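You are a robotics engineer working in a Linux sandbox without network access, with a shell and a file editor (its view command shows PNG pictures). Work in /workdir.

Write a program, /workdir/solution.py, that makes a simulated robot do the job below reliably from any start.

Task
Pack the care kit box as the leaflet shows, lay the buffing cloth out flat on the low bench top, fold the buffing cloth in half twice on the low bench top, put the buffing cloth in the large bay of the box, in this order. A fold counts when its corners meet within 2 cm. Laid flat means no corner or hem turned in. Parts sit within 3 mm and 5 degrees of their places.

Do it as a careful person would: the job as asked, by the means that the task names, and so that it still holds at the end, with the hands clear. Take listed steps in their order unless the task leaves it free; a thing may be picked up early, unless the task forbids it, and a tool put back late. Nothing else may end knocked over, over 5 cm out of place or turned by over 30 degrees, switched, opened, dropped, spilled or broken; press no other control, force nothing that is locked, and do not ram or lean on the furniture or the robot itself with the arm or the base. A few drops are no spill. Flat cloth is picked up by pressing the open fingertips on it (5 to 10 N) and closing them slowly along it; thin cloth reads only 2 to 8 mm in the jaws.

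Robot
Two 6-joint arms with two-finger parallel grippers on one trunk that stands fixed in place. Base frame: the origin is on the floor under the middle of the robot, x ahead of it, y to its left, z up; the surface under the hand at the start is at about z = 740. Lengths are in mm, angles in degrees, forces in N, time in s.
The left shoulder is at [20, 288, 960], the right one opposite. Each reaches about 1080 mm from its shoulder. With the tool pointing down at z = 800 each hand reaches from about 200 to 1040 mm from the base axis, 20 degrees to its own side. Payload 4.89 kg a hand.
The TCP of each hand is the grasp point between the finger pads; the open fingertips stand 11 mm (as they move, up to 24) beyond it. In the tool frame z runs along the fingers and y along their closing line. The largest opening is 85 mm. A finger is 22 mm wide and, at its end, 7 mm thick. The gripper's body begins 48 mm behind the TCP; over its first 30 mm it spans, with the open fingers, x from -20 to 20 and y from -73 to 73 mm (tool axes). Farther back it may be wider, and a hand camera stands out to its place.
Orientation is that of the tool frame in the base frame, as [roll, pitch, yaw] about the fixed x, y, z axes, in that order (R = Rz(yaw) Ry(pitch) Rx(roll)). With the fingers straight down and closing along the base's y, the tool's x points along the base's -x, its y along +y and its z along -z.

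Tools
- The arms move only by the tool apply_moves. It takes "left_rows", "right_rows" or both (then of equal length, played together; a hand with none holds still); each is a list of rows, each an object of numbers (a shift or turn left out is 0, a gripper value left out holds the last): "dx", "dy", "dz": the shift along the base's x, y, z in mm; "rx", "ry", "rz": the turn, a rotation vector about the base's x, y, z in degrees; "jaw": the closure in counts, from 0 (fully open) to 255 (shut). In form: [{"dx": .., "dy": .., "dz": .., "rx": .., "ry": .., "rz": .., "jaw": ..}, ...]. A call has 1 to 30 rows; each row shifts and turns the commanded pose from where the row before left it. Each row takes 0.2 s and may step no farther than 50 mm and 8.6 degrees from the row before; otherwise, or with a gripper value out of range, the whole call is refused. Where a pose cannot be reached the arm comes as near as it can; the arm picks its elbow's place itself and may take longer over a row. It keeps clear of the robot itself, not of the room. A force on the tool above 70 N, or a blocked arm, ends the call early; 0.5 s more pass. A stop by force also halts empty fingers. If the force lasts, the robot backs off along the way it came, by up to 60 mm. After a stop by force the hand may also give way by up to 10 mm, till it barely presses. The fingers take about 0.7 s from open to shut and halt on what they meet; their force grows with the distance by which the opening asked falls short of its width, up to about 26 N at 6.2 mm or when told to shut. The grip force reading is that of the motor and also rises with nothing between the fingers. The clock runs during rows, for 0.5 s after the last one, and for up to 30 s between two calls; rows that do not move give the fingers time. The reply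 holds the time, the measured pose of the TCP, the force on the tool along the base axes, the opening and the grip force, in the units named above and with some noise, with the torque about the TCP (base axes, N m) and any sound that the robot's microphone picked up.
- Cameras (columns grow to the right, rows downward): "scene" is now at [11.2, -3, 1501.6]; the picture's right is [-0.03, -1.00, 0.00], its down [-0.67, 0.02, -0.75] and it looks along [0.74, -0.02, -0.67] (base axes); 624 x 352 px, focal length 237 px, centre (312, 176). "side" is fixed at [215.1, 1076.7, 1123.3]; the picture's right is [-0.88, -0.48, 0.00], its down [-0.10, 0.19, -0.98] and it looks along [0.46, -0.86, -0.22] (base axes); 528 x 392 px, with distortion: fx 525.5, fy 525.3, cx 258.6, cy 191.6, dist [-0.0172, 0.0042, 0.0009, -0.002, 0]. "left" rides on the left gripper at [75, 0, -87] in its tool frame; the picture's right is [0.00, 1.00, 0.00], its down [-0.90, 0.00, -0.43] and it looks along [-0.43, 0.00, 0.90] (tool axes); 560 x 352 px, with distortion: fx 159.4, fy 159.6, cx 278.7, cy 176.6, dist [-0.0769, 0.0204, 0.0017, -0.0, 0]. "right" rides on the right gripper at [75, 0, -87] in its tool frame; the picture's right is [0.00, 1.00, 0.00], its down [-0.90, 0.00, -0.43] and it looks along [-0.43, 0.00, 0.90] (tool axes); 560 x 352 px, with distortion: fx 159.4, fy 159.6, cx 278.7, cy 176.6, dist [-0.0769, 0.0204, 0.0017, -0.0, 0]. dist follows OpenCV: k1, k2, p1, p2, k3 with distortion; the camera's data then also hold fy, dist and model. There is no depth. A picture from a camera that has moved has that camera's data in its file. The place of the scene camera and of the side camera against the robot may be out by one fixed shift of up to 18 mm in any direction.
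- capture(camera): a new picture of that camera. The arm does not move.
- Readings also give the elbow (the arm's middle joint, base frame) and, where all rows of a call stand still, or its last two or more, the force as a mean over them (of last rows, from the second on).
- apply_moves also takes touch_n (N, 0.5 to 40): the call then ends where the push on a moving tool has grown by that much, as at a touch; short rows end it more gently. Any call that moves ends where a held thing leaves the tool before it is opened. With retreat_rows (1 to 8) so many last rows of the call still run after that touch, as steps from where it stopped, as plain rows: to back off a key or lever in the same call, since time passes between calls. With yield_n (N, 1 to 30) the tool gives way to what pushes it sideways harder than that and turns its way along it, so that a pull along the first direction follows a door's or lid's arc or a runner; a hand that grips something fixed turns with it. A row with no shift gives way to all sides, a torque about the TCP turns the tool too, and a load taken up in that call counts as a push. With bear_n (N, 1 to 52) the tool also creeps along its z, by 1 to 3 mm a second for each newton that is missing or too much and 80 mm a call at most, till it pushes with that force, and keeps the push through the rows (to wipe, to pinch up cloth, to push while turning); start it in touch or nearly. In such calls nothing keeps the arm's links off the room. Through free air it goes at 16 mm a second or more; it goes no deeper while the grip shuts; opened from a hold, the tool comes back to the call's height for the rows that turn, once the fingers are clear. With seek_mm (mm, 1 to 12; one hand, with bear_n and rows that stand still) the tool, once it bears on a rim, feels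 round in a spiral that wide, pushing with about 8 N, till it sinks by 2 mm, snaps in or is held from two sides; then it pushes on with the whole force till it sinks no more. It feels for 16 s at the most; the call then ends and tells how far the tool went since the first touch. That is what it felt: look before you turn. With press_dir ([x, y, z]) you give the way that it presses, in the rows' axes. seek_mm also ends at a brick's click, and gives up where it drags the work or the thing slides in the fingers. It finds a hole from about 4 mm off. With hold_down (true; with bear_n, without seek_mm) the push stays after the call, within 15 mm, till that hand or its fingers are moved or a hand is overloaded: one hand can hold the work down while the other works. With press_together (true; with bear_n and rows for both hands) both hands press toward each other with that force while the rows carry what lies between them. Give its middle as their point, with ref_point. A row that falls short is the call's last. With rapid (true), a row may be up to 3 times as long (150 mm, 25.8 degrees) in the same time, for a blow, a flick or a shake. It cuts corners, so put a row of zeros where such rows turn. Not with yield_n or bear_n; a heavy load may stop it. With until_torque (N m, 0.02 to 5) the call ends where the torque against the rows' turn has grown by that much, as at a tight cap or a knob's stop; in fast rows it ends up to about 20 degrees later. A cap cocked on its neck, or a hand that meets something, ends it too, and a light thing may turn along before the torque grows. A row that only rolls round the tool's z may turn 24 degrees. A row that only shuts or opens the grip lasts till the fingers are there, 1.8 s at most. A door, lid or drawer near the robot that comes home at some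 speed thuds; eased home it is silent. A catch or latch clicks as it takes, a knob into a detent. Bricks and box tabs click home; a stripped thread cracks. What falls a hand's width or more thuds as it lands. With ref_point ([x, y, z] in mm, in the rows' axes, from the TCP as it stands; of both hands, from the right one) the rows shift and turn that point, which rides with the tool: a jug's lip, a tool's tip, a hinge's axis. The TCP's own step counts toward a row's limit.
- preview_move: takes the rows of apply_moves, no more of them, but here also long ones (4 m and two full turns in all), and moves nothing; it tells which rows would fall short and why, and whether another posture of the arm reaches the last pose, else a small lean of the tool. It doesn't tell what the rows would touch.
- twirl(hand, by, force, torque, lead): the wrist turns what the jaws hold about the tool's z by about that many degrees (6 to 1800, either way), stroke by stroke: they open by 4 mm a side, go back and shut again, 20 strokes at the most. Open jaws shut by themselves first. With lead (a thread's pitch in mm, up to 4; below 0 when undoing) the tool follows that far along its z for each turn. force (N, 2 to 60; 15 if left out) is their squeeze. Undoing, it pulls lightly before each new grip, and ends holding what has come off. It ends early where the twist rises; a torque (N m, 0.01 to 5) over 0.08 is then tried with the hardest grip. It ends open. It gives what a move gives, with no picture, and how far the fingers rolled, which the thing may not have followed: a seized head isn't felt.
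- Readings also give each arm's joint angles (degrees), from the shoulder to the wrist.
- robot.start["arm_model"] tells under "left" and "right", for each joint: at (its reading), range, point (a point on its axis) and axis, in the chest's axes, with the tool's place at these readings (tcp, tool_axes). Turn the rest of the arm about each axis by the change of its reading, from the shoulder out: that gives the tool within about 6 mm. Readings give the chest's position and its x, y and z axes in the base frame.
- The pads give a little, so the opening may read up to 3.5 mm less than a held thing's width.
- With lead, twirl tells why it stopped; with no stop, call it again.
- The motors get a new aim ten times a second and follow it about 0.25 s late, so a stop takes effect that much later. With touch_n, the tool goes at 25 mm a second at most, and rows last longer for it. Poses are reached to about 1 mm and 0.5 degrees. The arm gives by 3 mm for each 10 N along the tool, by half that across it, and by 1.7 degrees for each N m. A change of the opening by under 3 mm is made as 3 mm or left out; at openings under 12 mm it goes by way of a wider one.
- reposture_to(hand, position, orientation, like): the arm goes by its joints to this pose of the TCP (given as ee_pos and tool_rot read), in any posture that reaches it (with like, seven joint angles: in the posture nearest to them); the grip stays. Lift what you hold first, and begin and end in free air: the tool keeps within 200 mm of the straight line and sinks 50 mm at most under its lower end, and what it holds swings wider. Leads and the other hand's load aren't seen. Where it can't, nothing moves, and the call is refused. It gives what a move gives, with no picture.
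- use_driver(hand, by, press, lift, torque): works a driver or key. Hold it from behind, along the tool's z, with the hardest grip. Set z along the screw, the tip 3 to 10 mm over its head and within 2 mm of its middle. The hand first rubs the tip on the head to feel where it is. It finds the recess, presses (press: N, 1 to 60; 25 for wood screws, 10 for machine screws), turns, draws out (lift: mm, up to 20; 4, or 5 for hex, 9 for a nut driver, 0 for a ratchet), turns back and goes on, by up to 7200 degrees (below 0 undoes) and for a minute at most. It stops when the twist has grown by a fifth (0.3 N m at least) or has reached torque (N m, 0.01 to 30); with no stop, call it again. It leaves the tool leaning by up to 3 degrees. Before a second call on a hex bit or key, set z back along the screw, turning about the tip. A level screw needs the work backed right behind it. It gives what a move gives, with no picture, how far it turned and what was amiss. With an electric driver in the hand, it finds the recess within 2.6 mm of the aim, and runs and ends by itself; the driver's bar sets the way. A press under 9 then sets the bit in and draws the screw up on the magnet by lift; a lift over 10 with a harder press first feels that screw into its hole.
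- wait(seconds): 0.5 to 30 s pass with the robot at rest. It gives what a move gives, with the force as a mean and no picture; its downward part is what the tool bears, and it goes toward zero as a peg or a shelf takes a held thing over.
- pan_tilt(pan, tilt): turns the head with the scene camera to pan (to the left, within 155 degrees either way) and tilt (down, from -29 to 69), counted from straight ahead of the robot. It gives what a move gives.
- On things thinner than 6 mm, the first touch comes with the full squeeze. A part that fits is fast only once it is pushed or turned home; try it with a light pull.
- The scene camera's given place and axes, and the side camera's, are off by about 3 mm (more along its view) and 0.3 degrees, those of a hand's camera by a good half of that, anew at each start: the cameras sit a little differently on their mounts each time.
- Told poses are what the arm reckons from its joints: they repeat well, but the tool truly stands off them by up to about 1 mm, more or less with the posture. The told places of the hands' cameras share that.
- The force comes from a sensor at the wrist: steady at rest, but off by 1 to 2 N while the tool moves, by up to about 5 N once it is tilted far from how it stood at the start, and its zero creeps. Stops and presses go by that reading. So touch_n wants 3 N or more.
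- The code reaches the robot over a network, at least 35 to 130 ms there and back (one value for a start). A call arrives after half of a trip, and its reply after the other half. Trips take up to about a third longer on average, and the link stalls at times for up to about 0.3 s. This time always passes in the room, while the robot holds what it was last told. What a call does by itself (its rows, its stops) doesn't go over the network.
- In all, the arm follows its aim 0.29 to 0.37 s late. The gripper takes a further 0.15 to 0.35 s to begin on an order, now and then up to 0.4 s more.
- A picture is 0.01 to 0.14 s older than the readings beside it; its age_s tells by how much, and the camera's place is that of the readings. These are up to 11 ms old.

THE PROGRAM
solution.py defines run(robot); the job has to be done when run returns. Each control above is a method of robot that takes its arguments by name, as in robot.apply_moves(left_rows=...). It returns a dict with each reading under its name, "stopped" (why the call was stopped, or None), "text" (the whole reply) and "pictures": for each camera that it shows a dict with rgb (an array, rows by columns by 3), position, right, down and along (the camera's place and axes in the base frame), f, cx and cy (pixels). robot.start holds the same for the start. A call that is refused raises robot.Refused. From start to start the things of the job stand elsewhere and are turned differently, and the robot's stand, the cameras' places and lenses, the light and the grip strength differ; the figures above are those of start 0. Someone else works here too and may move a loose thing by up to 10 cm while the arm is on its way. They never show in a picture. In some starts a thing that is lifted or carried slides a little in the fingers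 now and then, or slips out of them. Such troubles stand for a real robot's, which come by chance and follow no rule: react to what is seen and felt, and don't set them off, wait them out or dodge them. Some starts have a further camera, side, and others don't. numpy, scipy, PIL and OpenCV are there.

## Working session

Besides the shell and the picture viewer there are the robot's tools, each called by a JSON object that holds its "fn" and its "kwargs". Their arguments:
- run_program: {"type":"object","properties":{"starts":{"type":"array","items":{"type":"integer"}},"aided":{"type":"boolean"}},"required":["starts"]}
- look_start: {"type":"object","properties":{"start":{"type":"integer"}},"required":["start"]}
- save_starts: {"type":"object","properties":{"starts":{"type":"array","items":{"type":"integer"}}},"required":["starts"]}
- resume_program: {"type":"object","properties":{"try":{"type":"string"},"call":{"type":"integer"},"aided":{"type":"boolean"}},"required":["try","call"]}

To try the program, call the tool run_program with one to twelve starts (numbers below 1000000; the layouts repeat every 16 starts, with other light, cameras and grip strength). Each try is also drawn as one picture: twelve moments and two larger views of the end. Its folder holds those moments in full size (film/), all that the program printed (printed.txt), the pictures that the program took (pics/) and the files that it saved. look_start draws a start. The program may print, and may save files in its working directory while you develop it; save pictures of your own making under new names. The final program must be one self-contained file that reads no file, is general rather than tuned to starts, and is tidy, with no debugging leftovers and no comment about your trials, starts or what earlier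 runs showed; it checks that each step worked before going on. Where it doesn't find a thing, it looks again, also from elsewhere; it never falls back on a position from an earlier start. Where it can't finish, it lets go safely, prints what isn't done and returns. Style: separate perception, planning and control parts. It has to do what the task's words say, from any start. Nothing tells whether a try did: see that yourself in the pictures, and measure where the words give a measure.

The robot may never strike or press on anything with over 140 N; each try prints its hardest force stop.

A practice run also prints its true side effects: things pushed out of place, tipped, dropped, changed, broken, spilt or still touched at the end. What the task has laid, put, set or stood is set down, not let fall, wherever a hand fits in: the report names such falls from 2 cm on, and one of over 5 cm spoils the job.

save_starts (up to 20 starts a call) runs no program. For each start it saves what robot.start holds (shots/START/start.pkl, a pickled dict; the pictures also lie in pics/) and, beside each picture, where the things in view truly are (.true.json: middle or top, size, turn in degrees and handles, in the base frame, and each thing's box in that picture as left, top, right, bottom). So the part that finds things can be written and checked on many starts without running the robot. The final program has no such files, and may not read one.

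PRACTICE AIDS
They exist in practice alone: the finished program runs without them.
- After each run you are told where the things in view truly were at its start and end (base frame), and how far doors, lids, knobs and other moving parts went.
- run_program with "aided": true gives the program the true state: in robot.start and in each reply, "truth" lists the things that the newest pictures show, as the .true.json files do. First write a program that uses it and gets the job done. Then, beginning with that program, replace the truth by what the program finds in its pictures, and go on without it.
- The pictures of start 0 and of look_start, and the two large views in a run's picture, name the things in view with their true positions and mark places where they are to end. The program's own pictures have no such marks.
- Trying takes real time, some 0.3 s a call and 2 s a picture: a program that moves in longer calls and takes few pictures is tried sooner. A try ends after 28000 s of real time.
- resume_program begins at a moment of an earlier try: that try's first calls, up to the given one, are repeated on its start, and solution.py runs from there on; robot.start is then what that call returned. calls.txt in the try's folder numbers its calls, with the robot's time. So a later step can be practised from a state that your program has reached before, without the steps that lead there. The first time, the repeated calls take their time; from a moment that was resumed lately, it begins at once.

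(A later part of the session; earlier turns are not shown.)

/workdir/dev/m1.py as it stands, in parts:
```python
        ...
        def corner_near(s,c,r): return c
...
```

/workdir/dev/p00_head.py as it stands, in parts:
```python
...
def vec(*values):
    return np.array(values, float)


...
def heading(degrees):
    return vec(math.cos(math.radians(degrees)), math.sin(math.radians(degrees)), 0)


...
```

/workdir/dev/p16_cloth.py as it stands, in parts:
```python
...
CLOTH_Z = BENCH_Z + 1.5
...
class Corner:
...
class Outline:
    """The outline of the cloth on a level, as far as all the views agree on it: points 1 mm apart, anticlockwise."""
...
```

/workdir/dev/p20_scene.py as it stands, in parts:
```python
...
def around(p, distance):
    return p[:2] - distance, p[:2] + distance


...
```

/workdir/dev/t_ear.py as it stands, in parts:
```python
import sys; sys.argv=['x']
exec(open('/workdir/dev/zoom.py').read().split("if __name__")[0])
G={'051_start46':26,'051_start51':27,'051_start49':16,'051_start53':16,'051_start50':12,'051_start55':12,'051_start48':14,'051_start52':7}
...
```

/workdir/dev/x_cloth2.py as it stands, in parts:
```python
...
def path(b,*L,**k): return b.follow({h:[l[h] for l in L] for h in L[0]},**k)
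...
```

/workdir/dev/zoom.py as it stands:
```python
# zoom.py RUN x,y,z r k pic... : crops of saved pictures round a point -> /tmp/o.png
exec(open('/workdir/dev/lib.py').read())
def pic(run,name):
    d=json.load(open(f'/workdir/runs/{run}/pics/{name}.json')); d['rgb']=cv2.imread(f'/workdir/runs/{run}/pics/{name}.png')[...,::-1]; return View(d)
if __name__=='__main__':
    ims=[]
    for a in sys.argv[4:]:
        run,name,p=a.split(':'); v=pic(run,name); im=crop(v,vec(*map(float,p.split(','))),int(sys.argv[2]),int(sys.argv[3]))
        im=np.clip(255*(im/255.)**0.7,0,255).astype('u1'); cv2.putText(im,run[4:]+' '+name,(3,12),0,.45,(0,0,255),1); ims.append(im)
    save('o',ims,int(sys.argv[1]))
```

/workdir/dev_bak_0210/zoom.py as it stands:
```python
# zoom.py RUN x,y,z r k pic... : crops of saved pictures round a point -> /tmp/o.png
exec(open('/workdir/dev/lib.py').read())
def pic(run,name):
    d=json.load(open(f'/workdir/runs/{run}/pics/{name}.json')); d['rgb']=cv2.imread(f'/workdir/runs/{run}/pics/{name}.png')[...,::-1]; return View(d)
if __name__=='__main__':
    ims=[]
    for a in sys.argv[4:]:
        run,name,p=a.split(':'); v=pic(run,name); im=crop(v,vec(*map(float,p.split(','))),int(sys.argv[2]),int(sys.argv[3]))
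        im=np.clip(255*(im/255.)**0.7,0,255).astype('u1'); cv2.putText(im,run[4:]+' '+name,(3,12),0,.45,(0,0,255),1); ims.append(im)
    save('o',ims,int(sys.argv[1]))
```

View /tmp/o.png

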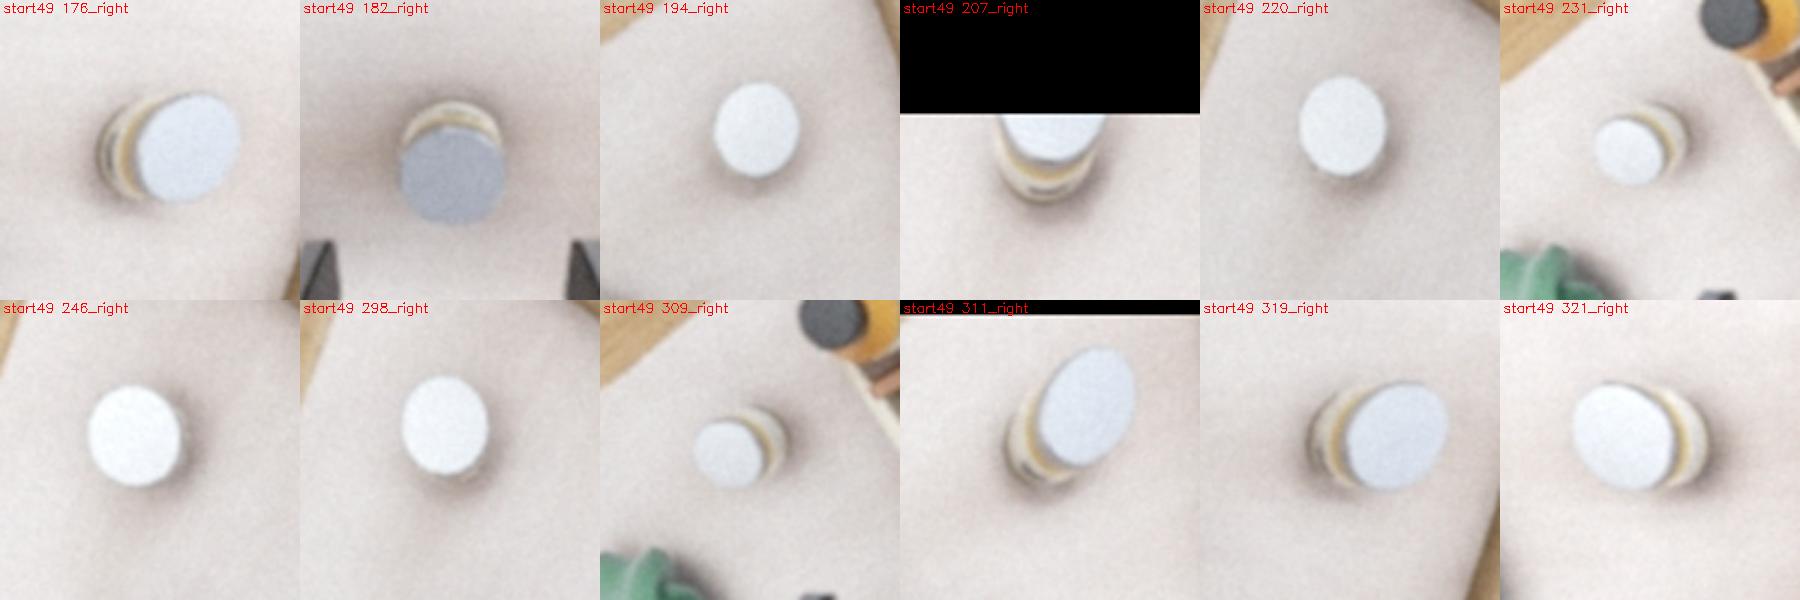

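```bash
cd /workdir; cat > /tmp/t.py <<'E'
import sys; sys.argv=['x']
exec(open('/workdir/dev/zoom.py').read().split("if __name__")[0])
import glob
for d in sorted(glob.glob('/workdir/runs/05[01]_*')+glob.glob('/workdir/runs/049_*')):
    run=os.path.basename(d); front=660 if run.endswith('47') else 610
    names=sorted((f[:-4] for f in os.listdir(f'{d}/pics') if f.endswith('.png') and not f.startswith('000')),key=lambda n:int(n.split('_')[0]))
    R=[n for n in names if n.endswith('right')]; i=names.index(R[-1]); n=names[i-11:i+1]
    out=run
    for name,side,y in ((n[0],1,89),(n[1],-1,-199),(n[6],1,17),(n[6],-1,-127)):
        e=Corner(vec(front-21,y,741.5),heading(180-45*side),0); o=Outline([pic(run,name)],around(e.p,110),CLOTH_Z-4); c=o.corner_near(e,25)
        P=o.points; b=(np.abs(P[:,0]-front-12)<12)&(np.abs(P[:,1]-y)<25)
        out+=' | %s side %.0f'%('y%.0f f%.1f'%(c.p[1],c.flaw) if c else 'None',np.median(P[b,1]))
    print(out)
E
python3 /tmp/t.py
```

```text
049_start32 | y90 f0.3 side 88 | y-198 f0.2 side -198 | y22 f0.2 side 21 | y-125 f0.4 side -128
049_start35 | y88 f0.5 side 87 | y-201 f1.3 side -202 | y12 f0.4 side 16 | y-130 f0.3 side -130
049_start36 | y90 f0.3 side 92 | y-194 f0.9 side -197 | y19 f0.4 side 21 | y-129 f0.4 side -130
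049_start41 | y92 f0.3 side 90 | y-204 f0.9 side -203 | y13 f0.3 side 14 | y-137 f0.3 side -136
050_start38 | y90 f0.0 side 90 | y-202 f0.2 side -200 | y22 f0.3 side 22 | y-127 f0.2 side -128
050_start40 | y92 f0.2 side 89 | y-200 f0.5 side -201 | y19 f0.3 side 20 | y-128 f0.4 side -130
050_start42 | y92 f0.6 side 94 | y-200 f0.4 side -200 | y18 f0.0 side 18 | y-122 f0.4 side -126
050_start43 | y70 f1.5 side 81 | y-196 f0.7 side -200 | y21 f0.1 side 20 | y-129 f0.6 side -129
050_start44 | y89 f0.4 side 90 | y-198 f0.4 side -198 | y17 f0.0 side 17 | y-127 f0.8 side -129
050_start45 | y86 f0.9 side 90 | y-197 f0.8 side -200 | y16 f0.2 side 18 | y-126 f0.4 side -128
050_start46 | None side 93 | y-196 f1.2 side -196 | y22 f0.0 side 22 | y-125 f0.5 side -125
050_start47 | y87 f0.8 side 90 | y-196 f0.4 side -198 | y15 f0.1 side 16 | y-126 f0.4 side -129
051_start46 | None side 90 | y-193 f0.5 side -194 | y21 f0.2 side 22 | y-124 f0.3 side -126
051_start48 | y91 f0.9 side 94 | y-200 f0.3 side -198 | y18 f0.3 side 20 | y-130 f0.5 side -130
051_start49 | y93 f0.4 side 95 | y-199 f0.0 side -198 | y20 f0.4 side 24 | y-124 f0.5 side -128
051_start50 | y88 f0.5 side 91 | y-200 f0.2 side -199 | y19 f0.3 side 19 | y-127 f0.4 side -130
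051_start51 | y90 f0.7 side 92 | y-198 f0.4 side -199 | y17 f0.3 side 19 | y-127 f0.3 side -128
051_start52 | y91 f0.0 side 90 | y-201 f0.4 side -200 | y20 f0.5 side 19 | y-126 f0.2 side -128
051_start53 | y86 f0.0 side 86 | y-198 f0.5 side -198 | y26 f0.3 side 26 | y-124 f0.8 side -121
051_start55 | y86 f0.5 side 88 | y-201 f0.4 side -200 | y17 f0.1 side 17 | y-128 f0.0 side -129
```

```bash
cd /workdir; ls dev; wc -l solution.py; cat dev/p34_cloth_plan.py
```

```text
base0.py
bench.sh
brief.sh
build.sh
c1.py
c2.py
c3.py
c4.py
c5.py
cbrief.sh
cshow.py
e1.py
e10.py
e11.py
e12.py
e13.py
e14.py
e15.py
e16.py
e17.py
e18.py
e19.py
e2.py
e20.py
e21.py
e3.py
e4.py
e5.py
e6.py
e7.py
e8.py
e9.py
ends.py
last.sh
lib.py
m1.py
mock.py
mont.py
p00_head.py
p05_shapes.py
p10_view.py
p12_find.py
p14_fit.py
p16_cloth.py
p20_scene.py
p30_kin.py
p32_plan.py
p34_cloth_plan.py
p40_ctl.py
p42_eyes.py
p44_pack.py
p46_cloth.py
p90_run.py
pshow.py
seq.py
sub.py
sum.sh
t_bay.py
t_bench.py
t_box.py
t_cal.py
t_cal0.py
t_curl.py
t_ear.py
t_f1.py
t_f2.py
t_find.py
t_gape.py
t_pairs.py
t_plan.py
t_seq.py
top.py
truth.py
ushow.py
v_drape.py
vshow.py
x_clog.py
x_cloth.py
x_cloth2.py
x_dbg.py
x_short.py
x_tc.py
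x_util.py
zoom.py
2598 solution.py


# ======================================================================================
# Planning: the cloth
# ======================================================================================
SIDES = {"left": 1, "right": -1}
CLOTH_Y = -55.0         # the middle of the stretch of bench on which the cloth is worked
PINCH_OPENING = 40.0
OVERHANG = 21.0         # how far a hem is drawn over the front edge to be gripped
HEM_INSET = 17.0        # from a corner to the middle of the fingers that take it
HEM_PITCH = 18.0        # the fingers point down by this much when they take it
FOLD_LIMIT = 16.0       # the outline may show corners this far apart, which leaves room for what it can't show
DENT_LIMIT = 5.5        # a packet with a deeper dent in its outline has a wave in a hem, which props its layers apart
TURN_SLIP = 0.015       # the share of a turn that the cloth doesn't follow


def tips_down(p, yaw, lean=None):
    """The tool pose that has the shut fingertips at p."""
    return tool_down(p, yaw, lean).backed(fingertip(0))


def tips_reaching(arm, p, yaw):
    """Like tips_down, leaning outward as far as the arm needs to."""
    outward = unit(at_height(p - arm.base, 0))
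    for lean in range(0, 70, 5):
        tool = tips_down(p, yaw, lean * outward)
        if arm.reaches(tool, tool.shifted(12 * outward)):
            return tool
    raise Failed("the cloth is out of reach")


def resting(tool):
    """The tool pose raised so that the shut fingertips of a leaning hand reach no lower than their middle did."""
    return tool.raised(11 * abs(tool.R[2, 0]) + 7 * abs(tool.R[2, 1]))


def hem_tool(p, pitch, yaw, camera_side, toe=0.0):
    """The tool pose with the fingertips at p, pointing along yaw and pitched down, one finger above the other.
    Toe swings the hand out to the camera's side, to make room for the other one."""
    z = heading(yaw) * math.cos(math.radians(pitch)) - Z * math.sin(math.radians(pitch))
    R = frame_from(z, np.cross(z, camera_side * heading(yaw + 90)))
    return Pose(np.asarray(p, float), R @ turn(-toe * Y)).backed(fingertip(0))


def reachable_hem_tool(arm, p, pitch, camera_side, toe=0.0):
    """Like hem_tool, pointing ahead and pitched less if the arm needs that."""
    tools = [hem_tool(p, pitch - less, 0, camera_side, toe) for less in (0, 4, 8, 12, 16, 24)]
    return next((tool for tool in tools if arm.reaches(tool.shifted(5 * X))), tools[0])


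def toe_for(places):
    """The toe that hands need which work at these two places."""
    return float(np.clip((160 - norm(np.subtract(*places))) / 4.5, 0, 15))


@dataclass
class Pinch:
    tool: Pose          # with the open fingertips on the cloth
    yaw: float
    out: float          # bearing of the corner's diagonal

    def yaw_for(self, out):
        """The tool's yaw with which the pinched corner points this way."""
        return self.yaw + wrap(out - self.out)


def plan_pinch(arm, corner, later):
    """The best way to pinch a corner that is later to point along this bearing; None if it is out of reach."""
    out, options = bearing(corner.out), []
    hems = [heading(out + 135), heading(out - 135)]
    for skew, flip, lean in itertools.product((0, 22, -22, 45, -45), (0, 180), (0, 10, 20, 30)):
        along = heading(out + skew)
        p = at_height(corner.p + sum((13 + 13 * abs(np.cross(along, hem)[2])) * hem for hem in hems), CLOTH_Z)
        yaw = wrap(out + skew + flip)
        pinch = Pinch(tool_down(p, yaw, lean * along * np.sign(along @ (p - arm.base))).backed(fingertip(PINCH_OPENING)), yaw, out)
        then = wrap(pinch.yaw_for(later))
        inward = max(0, math.sin(math.radians(then)) * np.sign(arm.base[1]))       # the camera toward the other hand
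        options.append((abs(skew) / 45 + lean / 12 + (then / 90) ** 2 + 2 * inward, pinch))
    for _, pinch in sorted(options, key=lambda option: option[0]):
        if arm.reaches(pinch.tool, pinch.tool.raised(-10), pinch.tool.raised(70)):
            return pinch
    return None


def is_in_box(scene, outline):
    return (block_distance(scene.places[BOX].to_local(outline.points)[:, :2], BOX.half[:2]) < -5).sum() > 100


def tip_of(points, direction):
    """The farthest of an outline's points in a direction, taken for a corner."""
    p = points[np.argmax(points @ direction)]
    return Corner(p, unit(p - points[np.linalg.norm(points - p, axis=1) < 45].mean(axis=0)), 9.0)


def first_hold(sight, tries):
    """The place of the cloth that most likely is a true corner; the next likely one after each vain try."""
    points = sight.outline.points
    corners = [corner for corner in sight.corners if corner.flaw < 2]
    if sight.openness() > 0.33:         # it has been laid, so its sharp tips are corners too
        corners = [tip_of(points, unit(max(points - sight.outline.core, key=norm))), tip_of(points, -X)] + corners
    return corners[tries % len(corners)] if corners else tip_of(points, -X)


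def second_hold(outline, held):
    """Where to take cloth that trails from a held corner: at a neighbouring corner if one shows, else where the
    hem comes out of the far fold, so that the greater part hangs on one side."""
    points = outline.points[outline.sure]
    reach = np.linalg.norm((points - held)[:, :2], axis=1)
    axis = unit(at_height(points[reach.argmax()] - held, 0))
    for corner in outline.corners():
        aside = np.cross(corner.p - held, axis)[2]
        if abs(aside) > 25 and corner.flaw < (1.3 if aside > 0 else 0.9) and 200 < norm(corner.p - held) < 290:
            return corner
    return tip_of(points[reach > min(205, reach.max() - 30)], heading(bearing(axis) - 68))


def hem_frame(ends):
    """The pose of the middle of a hem ({hand: Corner}), its x into the cloth; and the hem's length."""
    along = ends["left"].p - ends["right"].p
    return level_pose((ends["left"].p + ends["right"].p) / 2, bearing(along) - 90), norm(along)


def best_hem(sight, facing=0.0):
    """The ends ({hand: Corner}) of the best stretch of hem that runs from a true corner, or None. It should be turned by
    facing from the near side. Once the cloth is mostly open it should be whole, or pleats across it would stay in."""
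    options, mostly_open = [], sight.openness() > 0.7
    for corner, (hand, other) in itertools.product([c for c in sight.corners if c.flaw < 1.6], (HANDS, HANDS[::-1])):
        p = sight.outline.edge_end(corner, SIDES[hand])
        end = next((c for c in sight.corners if norm(c.p - p) < 28), Corner(p, unit(p - corner.p), 9.0))
        ends = {hand: corner, other: end}
        frame, length = hem_frame(ends)
        askew, amiss = abs(bearing(frame.R[:, 0])), abs(CLOTH_SIDE - length)
        if 190 < length < CLOTH_SIDE + 28 and askew < 115:
            cost = corner.flaw + min(end.flaw, 3) / 2 + abs(askew - facing) / 40 + amiss / 60 + mostly_open * max(amiss - 8, 0) / 4
            options.append((cost, ends))
    return min(options, key=lambda option: option[0])[1] if options else None


def hem_insets(ends):
    """From each end of a hem to the middle of the fingers that take it. They leave free what may be turned under there."""
    length = hem_frame(ends)[1]
    if length < CLOTH_SIDE - 16 and all(end.flaw < 2 for end in ends.values()):
        return dict.fromkeys(HANDS, min(HEM_INSET + CLOTH_SIDE - length, (length - 120) / 2, 60))
    return {hand: HEM_INSET if end.flaw < 2 else 38.0 for hand, end in ends.items()}


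def corner_pats(length):
    """The fingertips' way to pat down a hem's corner and the edges beside it: back from the hem, in from its end, and up."""
    places = [(40, 11)] + [(9, 40)] * (length > 230)
    beside = [(*place, z) for place in places for z in (18, 0, 18)]
    return [(22, 22, 42), (21, 21, 0), (21, 21, 18), *beside, (8, 8, 18), (8, 8, 0), (8, 8, 75)]


def corner_strokes(corner):
    """The fingertips' way to stroke a bent corner outward, and to pat it down."""
    strokes = [p for end in ((-12, 26), (-12, -26), (12, 0)) for p in ((-68, 0, 28), (-68, 0, 2.5), (*end, 2.5), (*end, 28))]
    pat = [(-14, 0, z) for z in (28, -0.5, 28)]
    return level_pose(at_height(corner.p, CLOTH_Z), bearing(corner.out)).to_world(strokes + pat)


def hem_strokes(places):
    """The fingertips' way to stroke the upper layer's hem outward at these places, and to pat it down."""
    way = ((-50, 28), (-44, 6.5), (-2, 5.5), (-6, 0), (-6, 28))
    return [at_height(place.p + along * place.out, CLOTH_Z + z) for place in places for along, z in way]


def slide_paths(arms, frames, presses, front):
    """Tool poses that slide the cloth through some level poses. Presses are {hand: (point in its frame, yaw)}."""
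    paths, yaw = {hand: [] for hand in presses}, bearing(frames[0].R[:, 0])
    for start, goal in zip(frames, frames[1:]):
        swing = wrap(bearing(goal.R[:, 0]) - bearing(start.R[:, 0])) * (1 + TURN_SLIP * (len(presses) == 1))
        for share in np.linspace(0, 1, 2 + int(abs(swing) / 15)):
            frame = level_pose(start.p + share * (goal.p - start.p), yaw + share * swing)
            nearest = min(frame.to_world(point)[0] for point, _ in presses.values())
            frame = frame.shifted(max(front + 22 - nearest, 0) * (0 < share < 1) * X)
            for hand, (point, turned) in presses.items():
                place = at_height(frame.to_world(point), CLOTH_Z)
                paths[hand].append(tips_reaching(arms[hand], place, turned + bearing(frame.R[:, 0])))
        yaw += swing
    return paths


def sheet_frame(corners):
    """The pose of a rectangle's middle, its x from the edge of the first and last corner across it; and its size."""
    across, along = corners[1] + corners[2] - corners[0] - corners[3], corners[2] + corners[3] - corners[0] - corners[1]
    return level_pose(corners.mean(axis=0), bearing(across + np.cross(along, Z))), vec(norm(across), norm(along)) / 2


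def sheet_ends(frame, size):
    """The ends ({hand: Corner}) of the near edge of a rectangle."""
    return {hand: Corner(frame.to_world((-size[0] / 2, SIDES[hand] * size[1] / 2, 0)), frame.R @ heading(180 - 45 * SIDES[hand]), 0.0)
            for hand in HANDS}


def landings(span, margins, targets, folds):
    """Where fingertips that hold a hem, span apart, end so that its corners fall on the targets; by hand.
    The hem springs on a little when let go. In the second fold the cloth's own corners are all on the right."""
    spring, anchor = (vec(3, 0, 0), 0.5) if folds == 1 else (vec(6, 2, 0), 0.1)
    left, right = (targets[hand] - margins[hand] - spring for hand in HANDS)
    along = unit(left - right)
    right = right + anchor * (norm(left - right) - span) * along
    return {"left": right + span * along, "right": right}
```

```bash
cd /workdir; cat dev/p46_cloth.py
```

```text
# ======================================================================================
# Control: handling the cloth
# ======================================================================================
PRESS_DOWN = [0, 0, -1]
HIGH_LOOK_Z = 1075.0


class ClothHands:
    """What the hands can do with the cloth."""

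    def __init__(self, body, eyes, scene):
        self.body, self.eyes, self.scene = body, eyes, scene

    def find(self, height=HIGH_LOOK_Z, z=CLOTH_Z):
        """Looks at the cloth from above till all its outline has been seen."""
        front = self.scene.front
        near = self.scene.cloth.mean(axis=0) if len(self.scene.cloth) else vec(front + 200, CLOTH_Y - 100, 0)
        hand, other = HANDS if near[1] > 60 else HANDS[::-1]
        self.eyes.park(other)
        region = (front - 70, -480), (front + 500, 480)
        look = lambda p, shift: self.eyes.look(hand, at_height(p + shift, height), at_height(p, BENCH_Z), yaws=(0, 30, -30))
        views = [look(near, side * (height - BENCH_Z) / 5 * Y) for side in (-1, 1)]
        for elsewhere in (vec(0, -220, 0), vec(0, 220, 0), vec(160, 0, 0), vec(-100, 0, 0)):
            outline = Outline(views, region, z)
            if outline and outline.sure.all():
                break
            views.append(look(outline.points[~outline.sure].mean(axis=0) if outline else near + elsewhere, 0 * Y))
        sight = ClothSight(views, region, z)
        if not sight.outline:
            raise Failed("the cloth wasn't found")
        self.scene.cloth = at_height(sight.outline.middle, BENCH_Z)[None]
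        return sight

    def look_again(self, hand, corner, reach=25.0):
        """A corner as the hand's camera shows it from close by, or None."""
        return Outline([self.eyes.view(hand)], around(corner.p, 90), corner.p[2]).corner_near(corner, reach)

    def pinch(self, hand, corner, later, inside=False):
        """Pinches up the cloth at a corner that is later to point along this bearing; returns the Pinch."""
        arm = self.body.arms[hand]
        pinch = plan_pinch(arm, corner, later)
        if pinch is None:
            raise Failed("the cloth is out of reach")
        self.eyes.travel(hand, tips_reaching(arm, at_height(corner.p, CLEAR_Z - 24), pinch.yaw), jaw=85)
        self.body.move(hand, pinch.tool.raised(65))
        outline = Outline([self.eyes.view(hand)], around(corner.p, 90))
        if not outline or outline.gaps([corner.p])[0] > 25 and not inside:
            raise Failed("the cloth has moved")
        seen = outline.corner_near(corner, 25)
        if seen:
            pinch = Pinch(pinch.tool.shifted(seen.p - corner.p), pinch.yaw, pinch.out)
        self.body.move(hand, pinch.tool.raised(50 if inside else 22), jaw=PINCH_OPENING)
        self.body.touch(hand, pinch.tool.raised(-10), 4)
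        closing = [{"jaw": jaw_counts(opening)} for opening in np.linspace(PINCH_OPENING, 12, 5)[1:]]
        self.body.send({hand: closing + [{"jaw": 255}, {}]}, bear_n=6, press_dir=PRESS_DOWN)
        self.body.move(hand, self.body.pose(hand).raised(20), step=15)
        if not self.has_cloth(hand):
            raise Failed("the cloth is not in the fingers")
        return pinch

    def tips(self, hand):
        return self.body.pose(hand).to_world(fingertip(0) * Z)

    def has_cloth(self, hand):
        return 0.15 < self.body.opening(hand) < 12 and self.body.squeeze(hand) > 1

    def carry(self, paths, step=30.0):
        """Moves hands that hold the cloth; they have to keep it."""
        self.body.go(paths, step=step)
        if not all(self.has_cloth(hand) for hand in paths):
            raise Failed("the cloth slipped from the fingers")

    def unpinch(self, hand):
        """Sets the pinched cloth on the bench and spreads its pleat by opening the fingers on it."""
        self.body.touch(hand, self.body.plumb(hand, 40), 3)
        opening = [{"jaw": jaw_counts(opening)} for opening in np.linspace(0, PINCH_OPENING, 5)[1:]]
        self.body.send({hand: opening + [{}]}, bear_n=3, press_dir=PRESS_DOWN)
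        self.lift_off([hand])

    def set_hem(self, margins):
        """Lets go of a hem that is held just over the bench, and pats down its corners, which keep some bend."""
        corners = {hand: self.tips(hand) + margins[hand] + 2 * X for hand in HANDS}
        self.body.send({hand: [{"jaw": jaw_counts(48)}, {}, {}] for hand in HANDS})
        self.body.go({hand: [self.body.pose(hand).backed(30)] for hand in HANDS}, step=15)
        toe, paths = toe_for(corners.values()) * 1.5, {hand: [] for hand in HANDS}
        for hand, (back, inset, z) in itertools.product(HANDS, corner_pats(norm(corners["left"] - corners["right"]))):
            place = at_height(corners[hand] - vec(back, SIDES[hand] * inset, 0), CLOTH_Z + z)
            paths[hand].append(resting(reachable_hem_tool(self.body.arms[hand], place, 90, SIDES[hand], toe)).raised(-0.5))
        self.body.go({hand: path[:1] for hand, path in paths.items()}, jaw=0)
        self.body.go({hand: path[1:] for hand, path in paths.items()}, step=7)

    def stroke(self, points):
        """Takes the shut fingertips of the nearer hand through these points."""
        hand, other = HANDS if np.mean(points, axis=0)[1] > CLOTH_Y else HANDS[::-1]
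        above, *path = (resting(tips_reaching(self.body.arms[hand], p, 0)) for p in (at_height(points[0], CLEAR_Z - 24), *points))
        self.eyes.park(other)
        self.eyes.travel(hand, above, jaw=0)
        self.body.move(hand, path[0])
        self.body.move(hand, *path[1:], step=12)
        self.body.move(hand, above)

    def lift_off(self, hands):
        self.body.go({hand: [self.body.pose(hand).raised(70)] for hand in hands}, step=20)

    def slide(self, frames, presses, opening=0.0, force=4.0):
        """Presses the fingertips on the cloth and slides it along the bench (see slide_paths)."""
        paths = slide_paths(self.body.arms, frames, presses, self.scene.front)
        for hand in HANDS:
            if hand not in paths:
                self.eyes.park(hand)
        for hand in sorted(paths, key=lambda hand: self.body.is_at(hand, PARKED[hand])):
            path = paths[hand] = [tool.backed(fingertip(opening) - fingertip(0)) for tool in paths[hand]]
            above = at_height(path[0].to_world(fingertip(opening) * Z), CLEAR_Z - 40)
            yaw = presses[hand][1] + bearing(frames[0].R[:, 0])
            self.eyes.travel(hand, tips_reaching(self.body.arms[hand], above, yaw), jaw=opening)
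        self.body.go({hand: [path[0].raised(25)] for hand, path in paths.items()})
        for hand, path in paths.items():
            self.body.touch(hand, path[0].raised(-10), 3)
            path[:] = [tool.raised(self.body.aims[hand].p[2] - path[0].p[2]) for tool in path]
        self.body.follow(paths, step=14, bear_n=force, press_dir=PRESS_DOWN)
        self.lift_off(list(paths))
        self.scene.cloth = (frames[-1] @ frames[0].inverse()).to_world(self.scene.cloth)

    def steer(self, *frames):
        """Slides and turns the cloth as a whole, with the right hand's open fingertips on either side of a point."""
        first, last = (bearing(frames[i].R[:, 0]) for i in (0, -1))
        self.slide(frames, {"right": (np.zeros(3), wrap(first - last) / 2 - first)}, opening=85, force=5)

    def draw_to_edge(self, ends, insets):
        """Drags the cloth by the ends of a hem till that stands out over the front edge; returns them there."""
        hem, length = hem_frame(ends)
        goal = level_pose((self.scene.front - OVERHANG, CLOTH_Y, CLOTH_Z), 0)
        aside = {hand: SIDES[hand] * max(length / 2 - insets[hand] - 12, 72) for hand in HANDS}
        self.slide([hem, goal], {hand: (vec(max(40, self.scene.front + 20 - end.p[0]), aside[hand], 0), 0.0)
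                                 for hand, end in ends.items()})
        return {hand: self.end_at_edge(self.eyes.view(hand), end, SIDES[hand] * insets[hand])
                for hand, end in sheet_ends(goal, (0, length)).items()}

    def end_at_edge(self, view, expected, inset, overhang=OVERHANG):
        """The end of a hem that has been drawn over the front edge, and is to be gripped inset to the right of it."""
        outline = Outline([view], around(expected.p, 110), CLOTH_Z - 4)
        y = (outline.corner_near(expected, 25) or expected).p[1]
        hem = outline.points[np.abs(outline.points[:, 1] - y + inset) < 8, 0]
        if not len(hem) or not -10 < self.scene.front - hem.min() - overhang < 13:
            raise Failed("the cloth's hem is not at the edge")
        return Corner(vec(hem.min(), y, CLOTH_Z), expected.out, expected.flaw)

    def grip_hem(self, places, toe=0.0, opening=45.0, z=BENCH_Z - 1, overhang=OVERHANG):
        """Takes the hem that stands out over the front edge. Places are {hand: (y, the camera's side)}."""
        x = self.scene.front - 1 - toe / 6
        stages = [(x - overhang - 29, 860, 60), (x - overhang - 31, 800, 45), (x - overhang - 21, z + 12, HEM_PITCH + 3)]
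        self.body.go({h: [hem_tool((sx, y, sz), pitch, 0, side, toe) for sx, sz, pitch in stages]
                      for h, (y, side) in places.items()}, jaw=opening)
        self.body.go({h: [hem_tool((x, y, z), HEM_PITCH, 0, side, toe)] for h, (y, side) in places.items()}, step=15)
        self.body.send({hand: [{"jaw": 255}, {}] for hand in places})
        for hand in places:
            if self.body.opening(hand) > 6:         # cloth stands on edge between the pads: draw it straight and take it anew
                self.body.send({hand: [{"dx": -3, "dz": 2}, {}, {"jaw": jaw_counts(20)}, {"dx": 3, "dz": -2}, {}]})
                self.body.set_jaw(hand, 0)
        if not all(self.has_cloth(hand) for hand in places):
            raise Failed("the hem is not in the fingers")
        return {hand: vec(x, y, z) for hand, (y, _) in places.items()}

    def grip_ends(self, ends, insets):
        """Takes such a hem beside its ends ({hand: Corner}). Returns the places of the fingertips, the margins from
        these to the corners once the hem points away from the robot, and the hands' toe."""
        places = {hand: end.p[1] - SIDES[hand] * insets[hand] for hand, end in ends.items()}
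        toe = toe_for(places.values())
        tips = self.grip_hem({hand: (y, SIDES[hand]) for hand, y in places.items()}, toe)
        return tips, {hand: (tips[hand] - ends[hand].p) * (1, -1, 0) for hand in HANDS}, toe

    def trail(self, hand, yaw):
        """Lets the cloth hang from one hand and trails it down along the bench."""
        start, tips = bearing(-self.body.pose(hand).R[:, 0]), self.tips(hand)
        way = lambda along, z: vec(self.scene.front + 140, CLOTH_Y - 25 + SIDES[hand] * along, z)
        stages = [(at_height(tips, max(tips[2], 860)), start), (way(30, 1130), start), (way(-120, 1140), yaw), (way(-170, 1135), yaw),
                  (way(-110, 1080), yaw), (way(170, BENCH_Z + 55), yaw), (way(195, BENCH_Z + 35), yaw)]
        self.carry({hand: [tips_reaching(self.body.arms[hand], p, yaw) for p, yaw in stages]})
        self.scene.cloth = way(0, BENCH_Z)[None]

    def drop(self):
        """Sets down what the hands hold, opens them and draws them back."""
        holding = [hand for hand in HANDS if self.has_cloth(hand)]
        for hand in HANDS:
            now = self.body.pose(hand)
            if hand not in holding[-1:]:
                self.body.set_jaw(hand, PINCH_OPENING)
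                self.body.follow({hand: [now.backed(40), Pose(at_height(now.backed(40).p, max(now.p[2], CLEAR_Z)), now.R)]})
                self.body.follow({hand: [PARKED[hand]]})
            else:
                holding = [hand]
        for hand in holding:
            with contextlib.suppress(Failed):
                if self.body.pose(hand).p[2] > BENCH_Z + 75:
                    self.trail(hand, 0.0)
            self.unpinch(hand)


class Spreader:
    """Lays the cloth out flat: hung from both hands, it is drawn onto the bench over the front edge."""
    ROUNDS = 30

    def __init__(self, hands):
        self.hands, self.body, self.eyes, self.scene = hands, hands.body, hands.eyes, hands.scene

    def spread(self):
        """Returns the near hem of the flat cloth."""
        trouble, last, before, stalls, tries = "it stays folded", None, 0.0, 0, 0
        for number in range(self.ROUNDS):
            try:
                sight = self.hands.find()
                openness = sight.openness()
                whole = openness > 0.975
                flat = whole and sight.unevenness() < min(7.5 + number / 5, 11)
                stalled = last == "turn over" and not whole and openness < before + (0.02 if openness > 0.6 else 0.08)
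                stalls += stalled * (1 if openness > 0.6 else 3)
                hem = best_hem(sight, 90 if stalled else 0)
                if is_in_box(self.scene, sight.outline):
                    last = "fetch"
                    self.fetch(sight)
                elif not hem or openness < 0.35 or stalls > 2:
                    last, stalls, tries = "open out", 0, tries + 1
                    self.open_out(first_hold(sight, max(tries - 2, 0)))
                elif whole and not flat and sight.blunt_corners() and last != "smooth":
                    last = "smooth"
                    for corner in sight.blunt_corners():
                        self.hands.stroke(corner_strokes(corner))
                elif abs(bearing(hem_frame(hem)[0].R[:, 0])) > 60:
                    last, stalls = "swing", stalls + (last == "swing")
                    self.swing(sight, hem)
                elif flat and sight.outline.points[:, 0].min() > self.scene.front:
                    return hem
                else:
                    last, before = "turn over", openness
                    self.turn_over(hem)
            except SETBACKS as setback:
                trouble, last, stalls = setback, None, stalls + 1
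                print(f"Spreading the cloth again: {setback}.")
                self.hands.drop()
        raise Failed(f"the cloth is not laid out flat ({trouble})")

    def fetch(self, sight):
        """Takes cloth that lies badly in or on the box back to the bare bench."""
        self.hands.pinch("left", Corner(sight.outline.core - 18 * X, -X, 9.0), 180, inside=True)
        self.hands.carry({"left": [tips_reaching(self.body.arms["left"], at_height(self.hands.tips("left"), 1120), 0)]})
        self.hands.trail("left", 0.0)
        self.hands.unpinch("left")

    def swing(self, sight, hem):
        """Turns the cloth so that a hem faces the robot."""
        frame = hem_frame(hem)[0]
        start = Pose(sight.outline.core, frame.R)
        place = start.to_local(frame.p)
        self.hands.steer(start, level_pose((self.scene.front + 60 - place[0], CLOTH_Y - place[1] / 2, start.p[2]), 0))

    def open_out(self, corner):
        """Takes one corner, trails the cloth from it, takes a second hold, and lays the cloth."""
        if plan_pinch(self.body.arms["right"], corner, -90) is None:
            start = level_pose(corner.p - 45 * corner.out, 0)
            goal = start.shifted(130 * unit(vec(self.scene.front + 100, CLOTH_Y, start.p[2]) - start.p))
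            self.hands.slide([start, goal], {"right": (np.zeros(3), 0.0)})
            return
        right = self.hands.pinch("right", corner, -90)
        self.hands.trail("right", right.yaw_for(-90))
        held = self.hands.tips("right")
        middle = at_height(held + 250 * Y, BENCH_Z)
        outline = Outline([self.eyes.look("left", at_height(middle, 1040), middle, yaws=(0, 30, -30))], around(middle, 220))
        if not outline or outline.sure.sum() < 80:
            raise Failed("the trailing cloth is out of sight")
        second = second_hold(outline, held)
        if norm((second.p - held)[:2]) < 170:
            raise Failed("the cloth has bunched up at the hand")
        swing = 90 - bearing(second.p - held)
        left = self.hands.pinch("left", second, bearing(second.out) + swing)
        yaws = {"left": left.yaw + swing, "right": right.yaw_for(swing - 80)}
        self.lay(lambda hand, p, _: tips_reaching(self.body.arms[hand], p, yaws[hand]), CLOTH_Y - 25, 100, 25, stretch=80)
        for hand in HANDS:
            self.hands.unpinch(hand)

    def turn_over(self, hem):
        """Takes the cloth by a hem and lays it anew, so that the other corners hang out and pass over the edge."""
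        insets = hem_insets(hem)
        tips, margins, toe = self.hands.grip_ends(self.hands.draw_to_edge(hem, insets), insets)
        tool_at = lambda hand, p, pitch: reachable_hem_tool(self.body.arms[hand], p, pitch, SIDES[hand], toe)
        self.hands.carry({h: [tool_at(h, tips[h] + 16 * Z, HEM_PITCH), tool_at(h, tips[h] + vec(30, 0, 60), 35)]
                          for h in HANDS}, step=20)
        self.lay(tool_at, CLOTH_Y, norm(tips["left"] - tips["right"]) / 2, OVERHANG)
        self.hands.set_hem(margins)

    def lay(self, tool_at, y, half, depth, stretch=0.0):
        """Lets the cloth hang from both hands, which hold it depth from its hem, and draws it onto the bench."""
        front = self.scene.front
        both = lambda *stages: {h: [tool_at(h, vec(front + x, y + SIDES[h] * half, z), pitch) for x, z, pitch in stages] for h in HANDS}
        self.hands.carry(both((110, 900, 60), (60, 1045, 75)))
        if stretch:
            self.body.follow({hand: [self.body.aims[hand].shifted(SIDES[hand] * stretch * Y)] for hand in HANDS}, step=5, touch_n=3)
            half = norm(self.hands.tips("left") - self.hands.tips("right")) / 2 - 5
        end = CLOTH_SIDE - depth + 22
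        self.hands.carry(both((-30, 1040, 75), (-30, 900, 75), (70, 800, 78), (end - 50, 770, 82), (end, 750, 86)))
        self.scene.cloth = vec(front + 160, CLOTH_Y, BENCH_Z)[None]


class Folder:
    """Folds the flat cloth twice, each time by a hem that stands out over the front edge, and lays it in the box."""
    ARC = ((0, 755, HEM_PITCH), (39, 790, 30), (108, 850, 55), (152, 845, 70), (224, 772, 84))     # the fingertips' x, z and pitch
    INSETS = dict.fromkeys(HANDS, HEM_INSET)
    DEPTH = 32.0        # the packet is gripped this far in from its corner
    TOE = 8.0           # the hand that holds it leans away from the rack
    # the fingertips' way along the bay's diagonal, with their height and pitch; and the places to pat, along and across it
    LAYING = ((185, 205, 60), (135, 180, 60), (75, 160, 60), (25, 135, 60), (-13, 100, 62), (-37, 65, 65), (-51, 35, 68), (-58, 13, 71))
    PATS = ((-62, 0), (-46, -38), (-64, -20), (-46, 38), (-64, 20), (-84, 0), (0, -82), (0, 82))

    def __init__(self, hands):
        self.hands, self.body, self.eyes, self.scene = hands, hands.body, hands.eyes, hands.scene

    def measure(self, folds, fussy, stroked=False):
        """The pose and size of the cloth; None unless it lies on the bench as the neat rectangle that so many folds make."""
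        sight = self.hands.find(1000, CLOTH_Z + 3)
        if sight.misfold(folds) > FOLD_LIMIT or is_in_box(self.scene, sight.outline):
            return None
        gapes = sight.gapes() if folds == 1 else []
        if gapes and not stroked:
            self.hands.stroke(hem_strokes(gapes))
            return self.measure(folds, fussy, stroked=True)
        wavy = gapes or folds == 2 and sight.dent() > DENT_LIMIT
        return None if wavy and fussy else sheet_frame(sight.outline.sheet())

    def fold_over(self, ends, folds):
        """Grips the hem beside its ends ({hand: Corner}) and lays each on the corner across from it."""
        tips, margins, toe = self.hands.grip_ends(ends, self.INSETS)
        tool_at = lambda hand, p, z, pitch: reachable_hem_tool(self.body.arms[hand], at_height(p, z), pitch, SIDES[hand], toe)
        self.hands.carry({h: [tool_at(h, tips[h] + x * X, z, pitch) for x, z, pitch in self.ARC] for h in HANDS}, step=20)
        targets = {}
        for hand in HANDS:
            expected = Corner(at_height(ends[hand].p + CLOTH_SIDE * X, CLOTH_Z + 1), heading(45 * SIDES[hand]), 0.0)
            targets[hand] = (self.hands.look_again(hand, expected, 35) or expected).p
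        goals = landings(norm(tips["left"] - tips["right"]) - 1, margins, targets, folds)
        self.hands.carry({hand: [tool_at(hand, goals[hand], 751 + toe / 5, 86)] for hand in HANDS}, step=10)
        self.hands.set_hem(margins)
        self.scene.cloth = ((targets["left"] + targets["right"]) / 2 - FOLDED_SIDE / 2 * X)[None]

    def first_fold(self, hem):
        self.fold_over(self.hands.draw_to_edge(hem, self.INSETS), 1)

    def to_edge(self, sheet, size, y, overhang):
        """Turns folded cloth to point ahead and slides it till it stands out over the front edge; returns its pose and a view of it."""
        turned, goal = (level_pose((self.scene.front + x, y, sheet.p[2]), 0) for x in (norm(size) / 2 + 5, size[0] / 2 - overhang))
        self.hands.steer(sheet, turned, goal)
        self.eyes.travel("right", tips_down((self.scene.front + 46 - overhang, y, BENCH_Z + 85), 0))
        return goal, self.eyes.view("right")

    def second_fold(self, strip, size):
        if size[0] < size[1]:
            strip, size = strip @ level_pose((0, 0, 0), 90), size[::-1]
        strip, view = self.to_edge(strip, size, CLOTH_Y, OVERHANG)
        self.fold_over({hand: self.hands.end_at_edge(view, end, SIDES[hand] * HEM_INSET)
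                        for hand, end in sheet_ends(strip, size).items()}, 2)

    def bay(self, yaw=0.0):
        """The pose of the middle of the large bay's floor, its x toward the right wall or turned left from there."""
        return self.scene.places[BOX] @ level_pose((0, LARGE_BAY_Y, BOX.half[2] - BOX.depth), 180 + yaw)

    def take_packet(self, packet, size):
        """Lifts the packet where the cloth's four corners lie on each other, so that they can't part."""
        packet, view = self.to_edge(packet @ level_pose((0, 0, 0), 135), vec(norm(size), 0), 0.0, self.DEPTH)
        corner = self.hands.end_at_edge(view, Corner(packet.to_world(-norm(size) / 2 * X), -X, 0.0), 0, self.DEPTH)
        self.eyes.park("right")
        tip = self.hands.grip_hem({"left": (corner.p[1], 1)}, self.TOE, opening=58, z=BENCH_Z + 1, overhang=self.DEPTH)["left"]
        rise = ((0, 16, HEM_PITCH), (25, 70, 40), (90, 150, 55), (150, 215, 60))
        self.hands.carry({"left": [hem_tool(tip + vec(dx, 0, dz), pitch, 0, 1, self.TOE) for dx, dz, pitch in rise]}, step=25)

    def stow(self, packet, size):
        """Lays the packet in the large bay, drawing it in over the rim corner first."""
        def over(along, z, pitch, across=0):
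            diagonal = self.bay(45)
            return hem_tool(diagonal.to_world((along, across, z)), pitch, bearing(diagonal.R[:, 0]), 1, self.TOE)

        self.take_packet(packet, size)
        self.hands.carry({"left": [over(185, 230, 60), over(110, 240, 60)]}, step=25)
        view, box = self.eyes.view("left"), self.scene.places[BOX]
        view.clear &= ndimage.maximum_filter(greenness(view), 7) < 0.19
        if not (self.scene.refit_box([view], box) or self.scene.find_box([view], around(box.p, 130))):
            raise Failed("the box is out of sight")
        self.hands.carry({"left": [over(185, 235, 60)] + [over(*stage) for stage in self.LAYING]}, step=15)
        self.body.send({"left": [{"jaw": jaw_counts(28)}, {}, {}]})
        self.body.move("left", self.body.pose("left").backed(self.DEPTH + 35), step=15)
        self.body.move("left", over(-60, 55, 90), jaw=0)
        self.body.move("left", *(over(along, z, 90, across) for along, across in self.PATS for z in (34, 5, 34)),
                       over(0, 70, 90, 60), step=10)
        self.scene.cloth = self.bay().p[None]

    def is_stowed(self):
        """Whether the packet lies neatly within the large bay."""
        sight = self.hands.find(1000, self.bay().p[2] + 6)
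        return sight.misfold(2) < FOLD_LIMIT and np.abs(self.bay().to_local(sight.outline.points)[:, :2]).max() < BOX.bay[0] / 2 + 4
```

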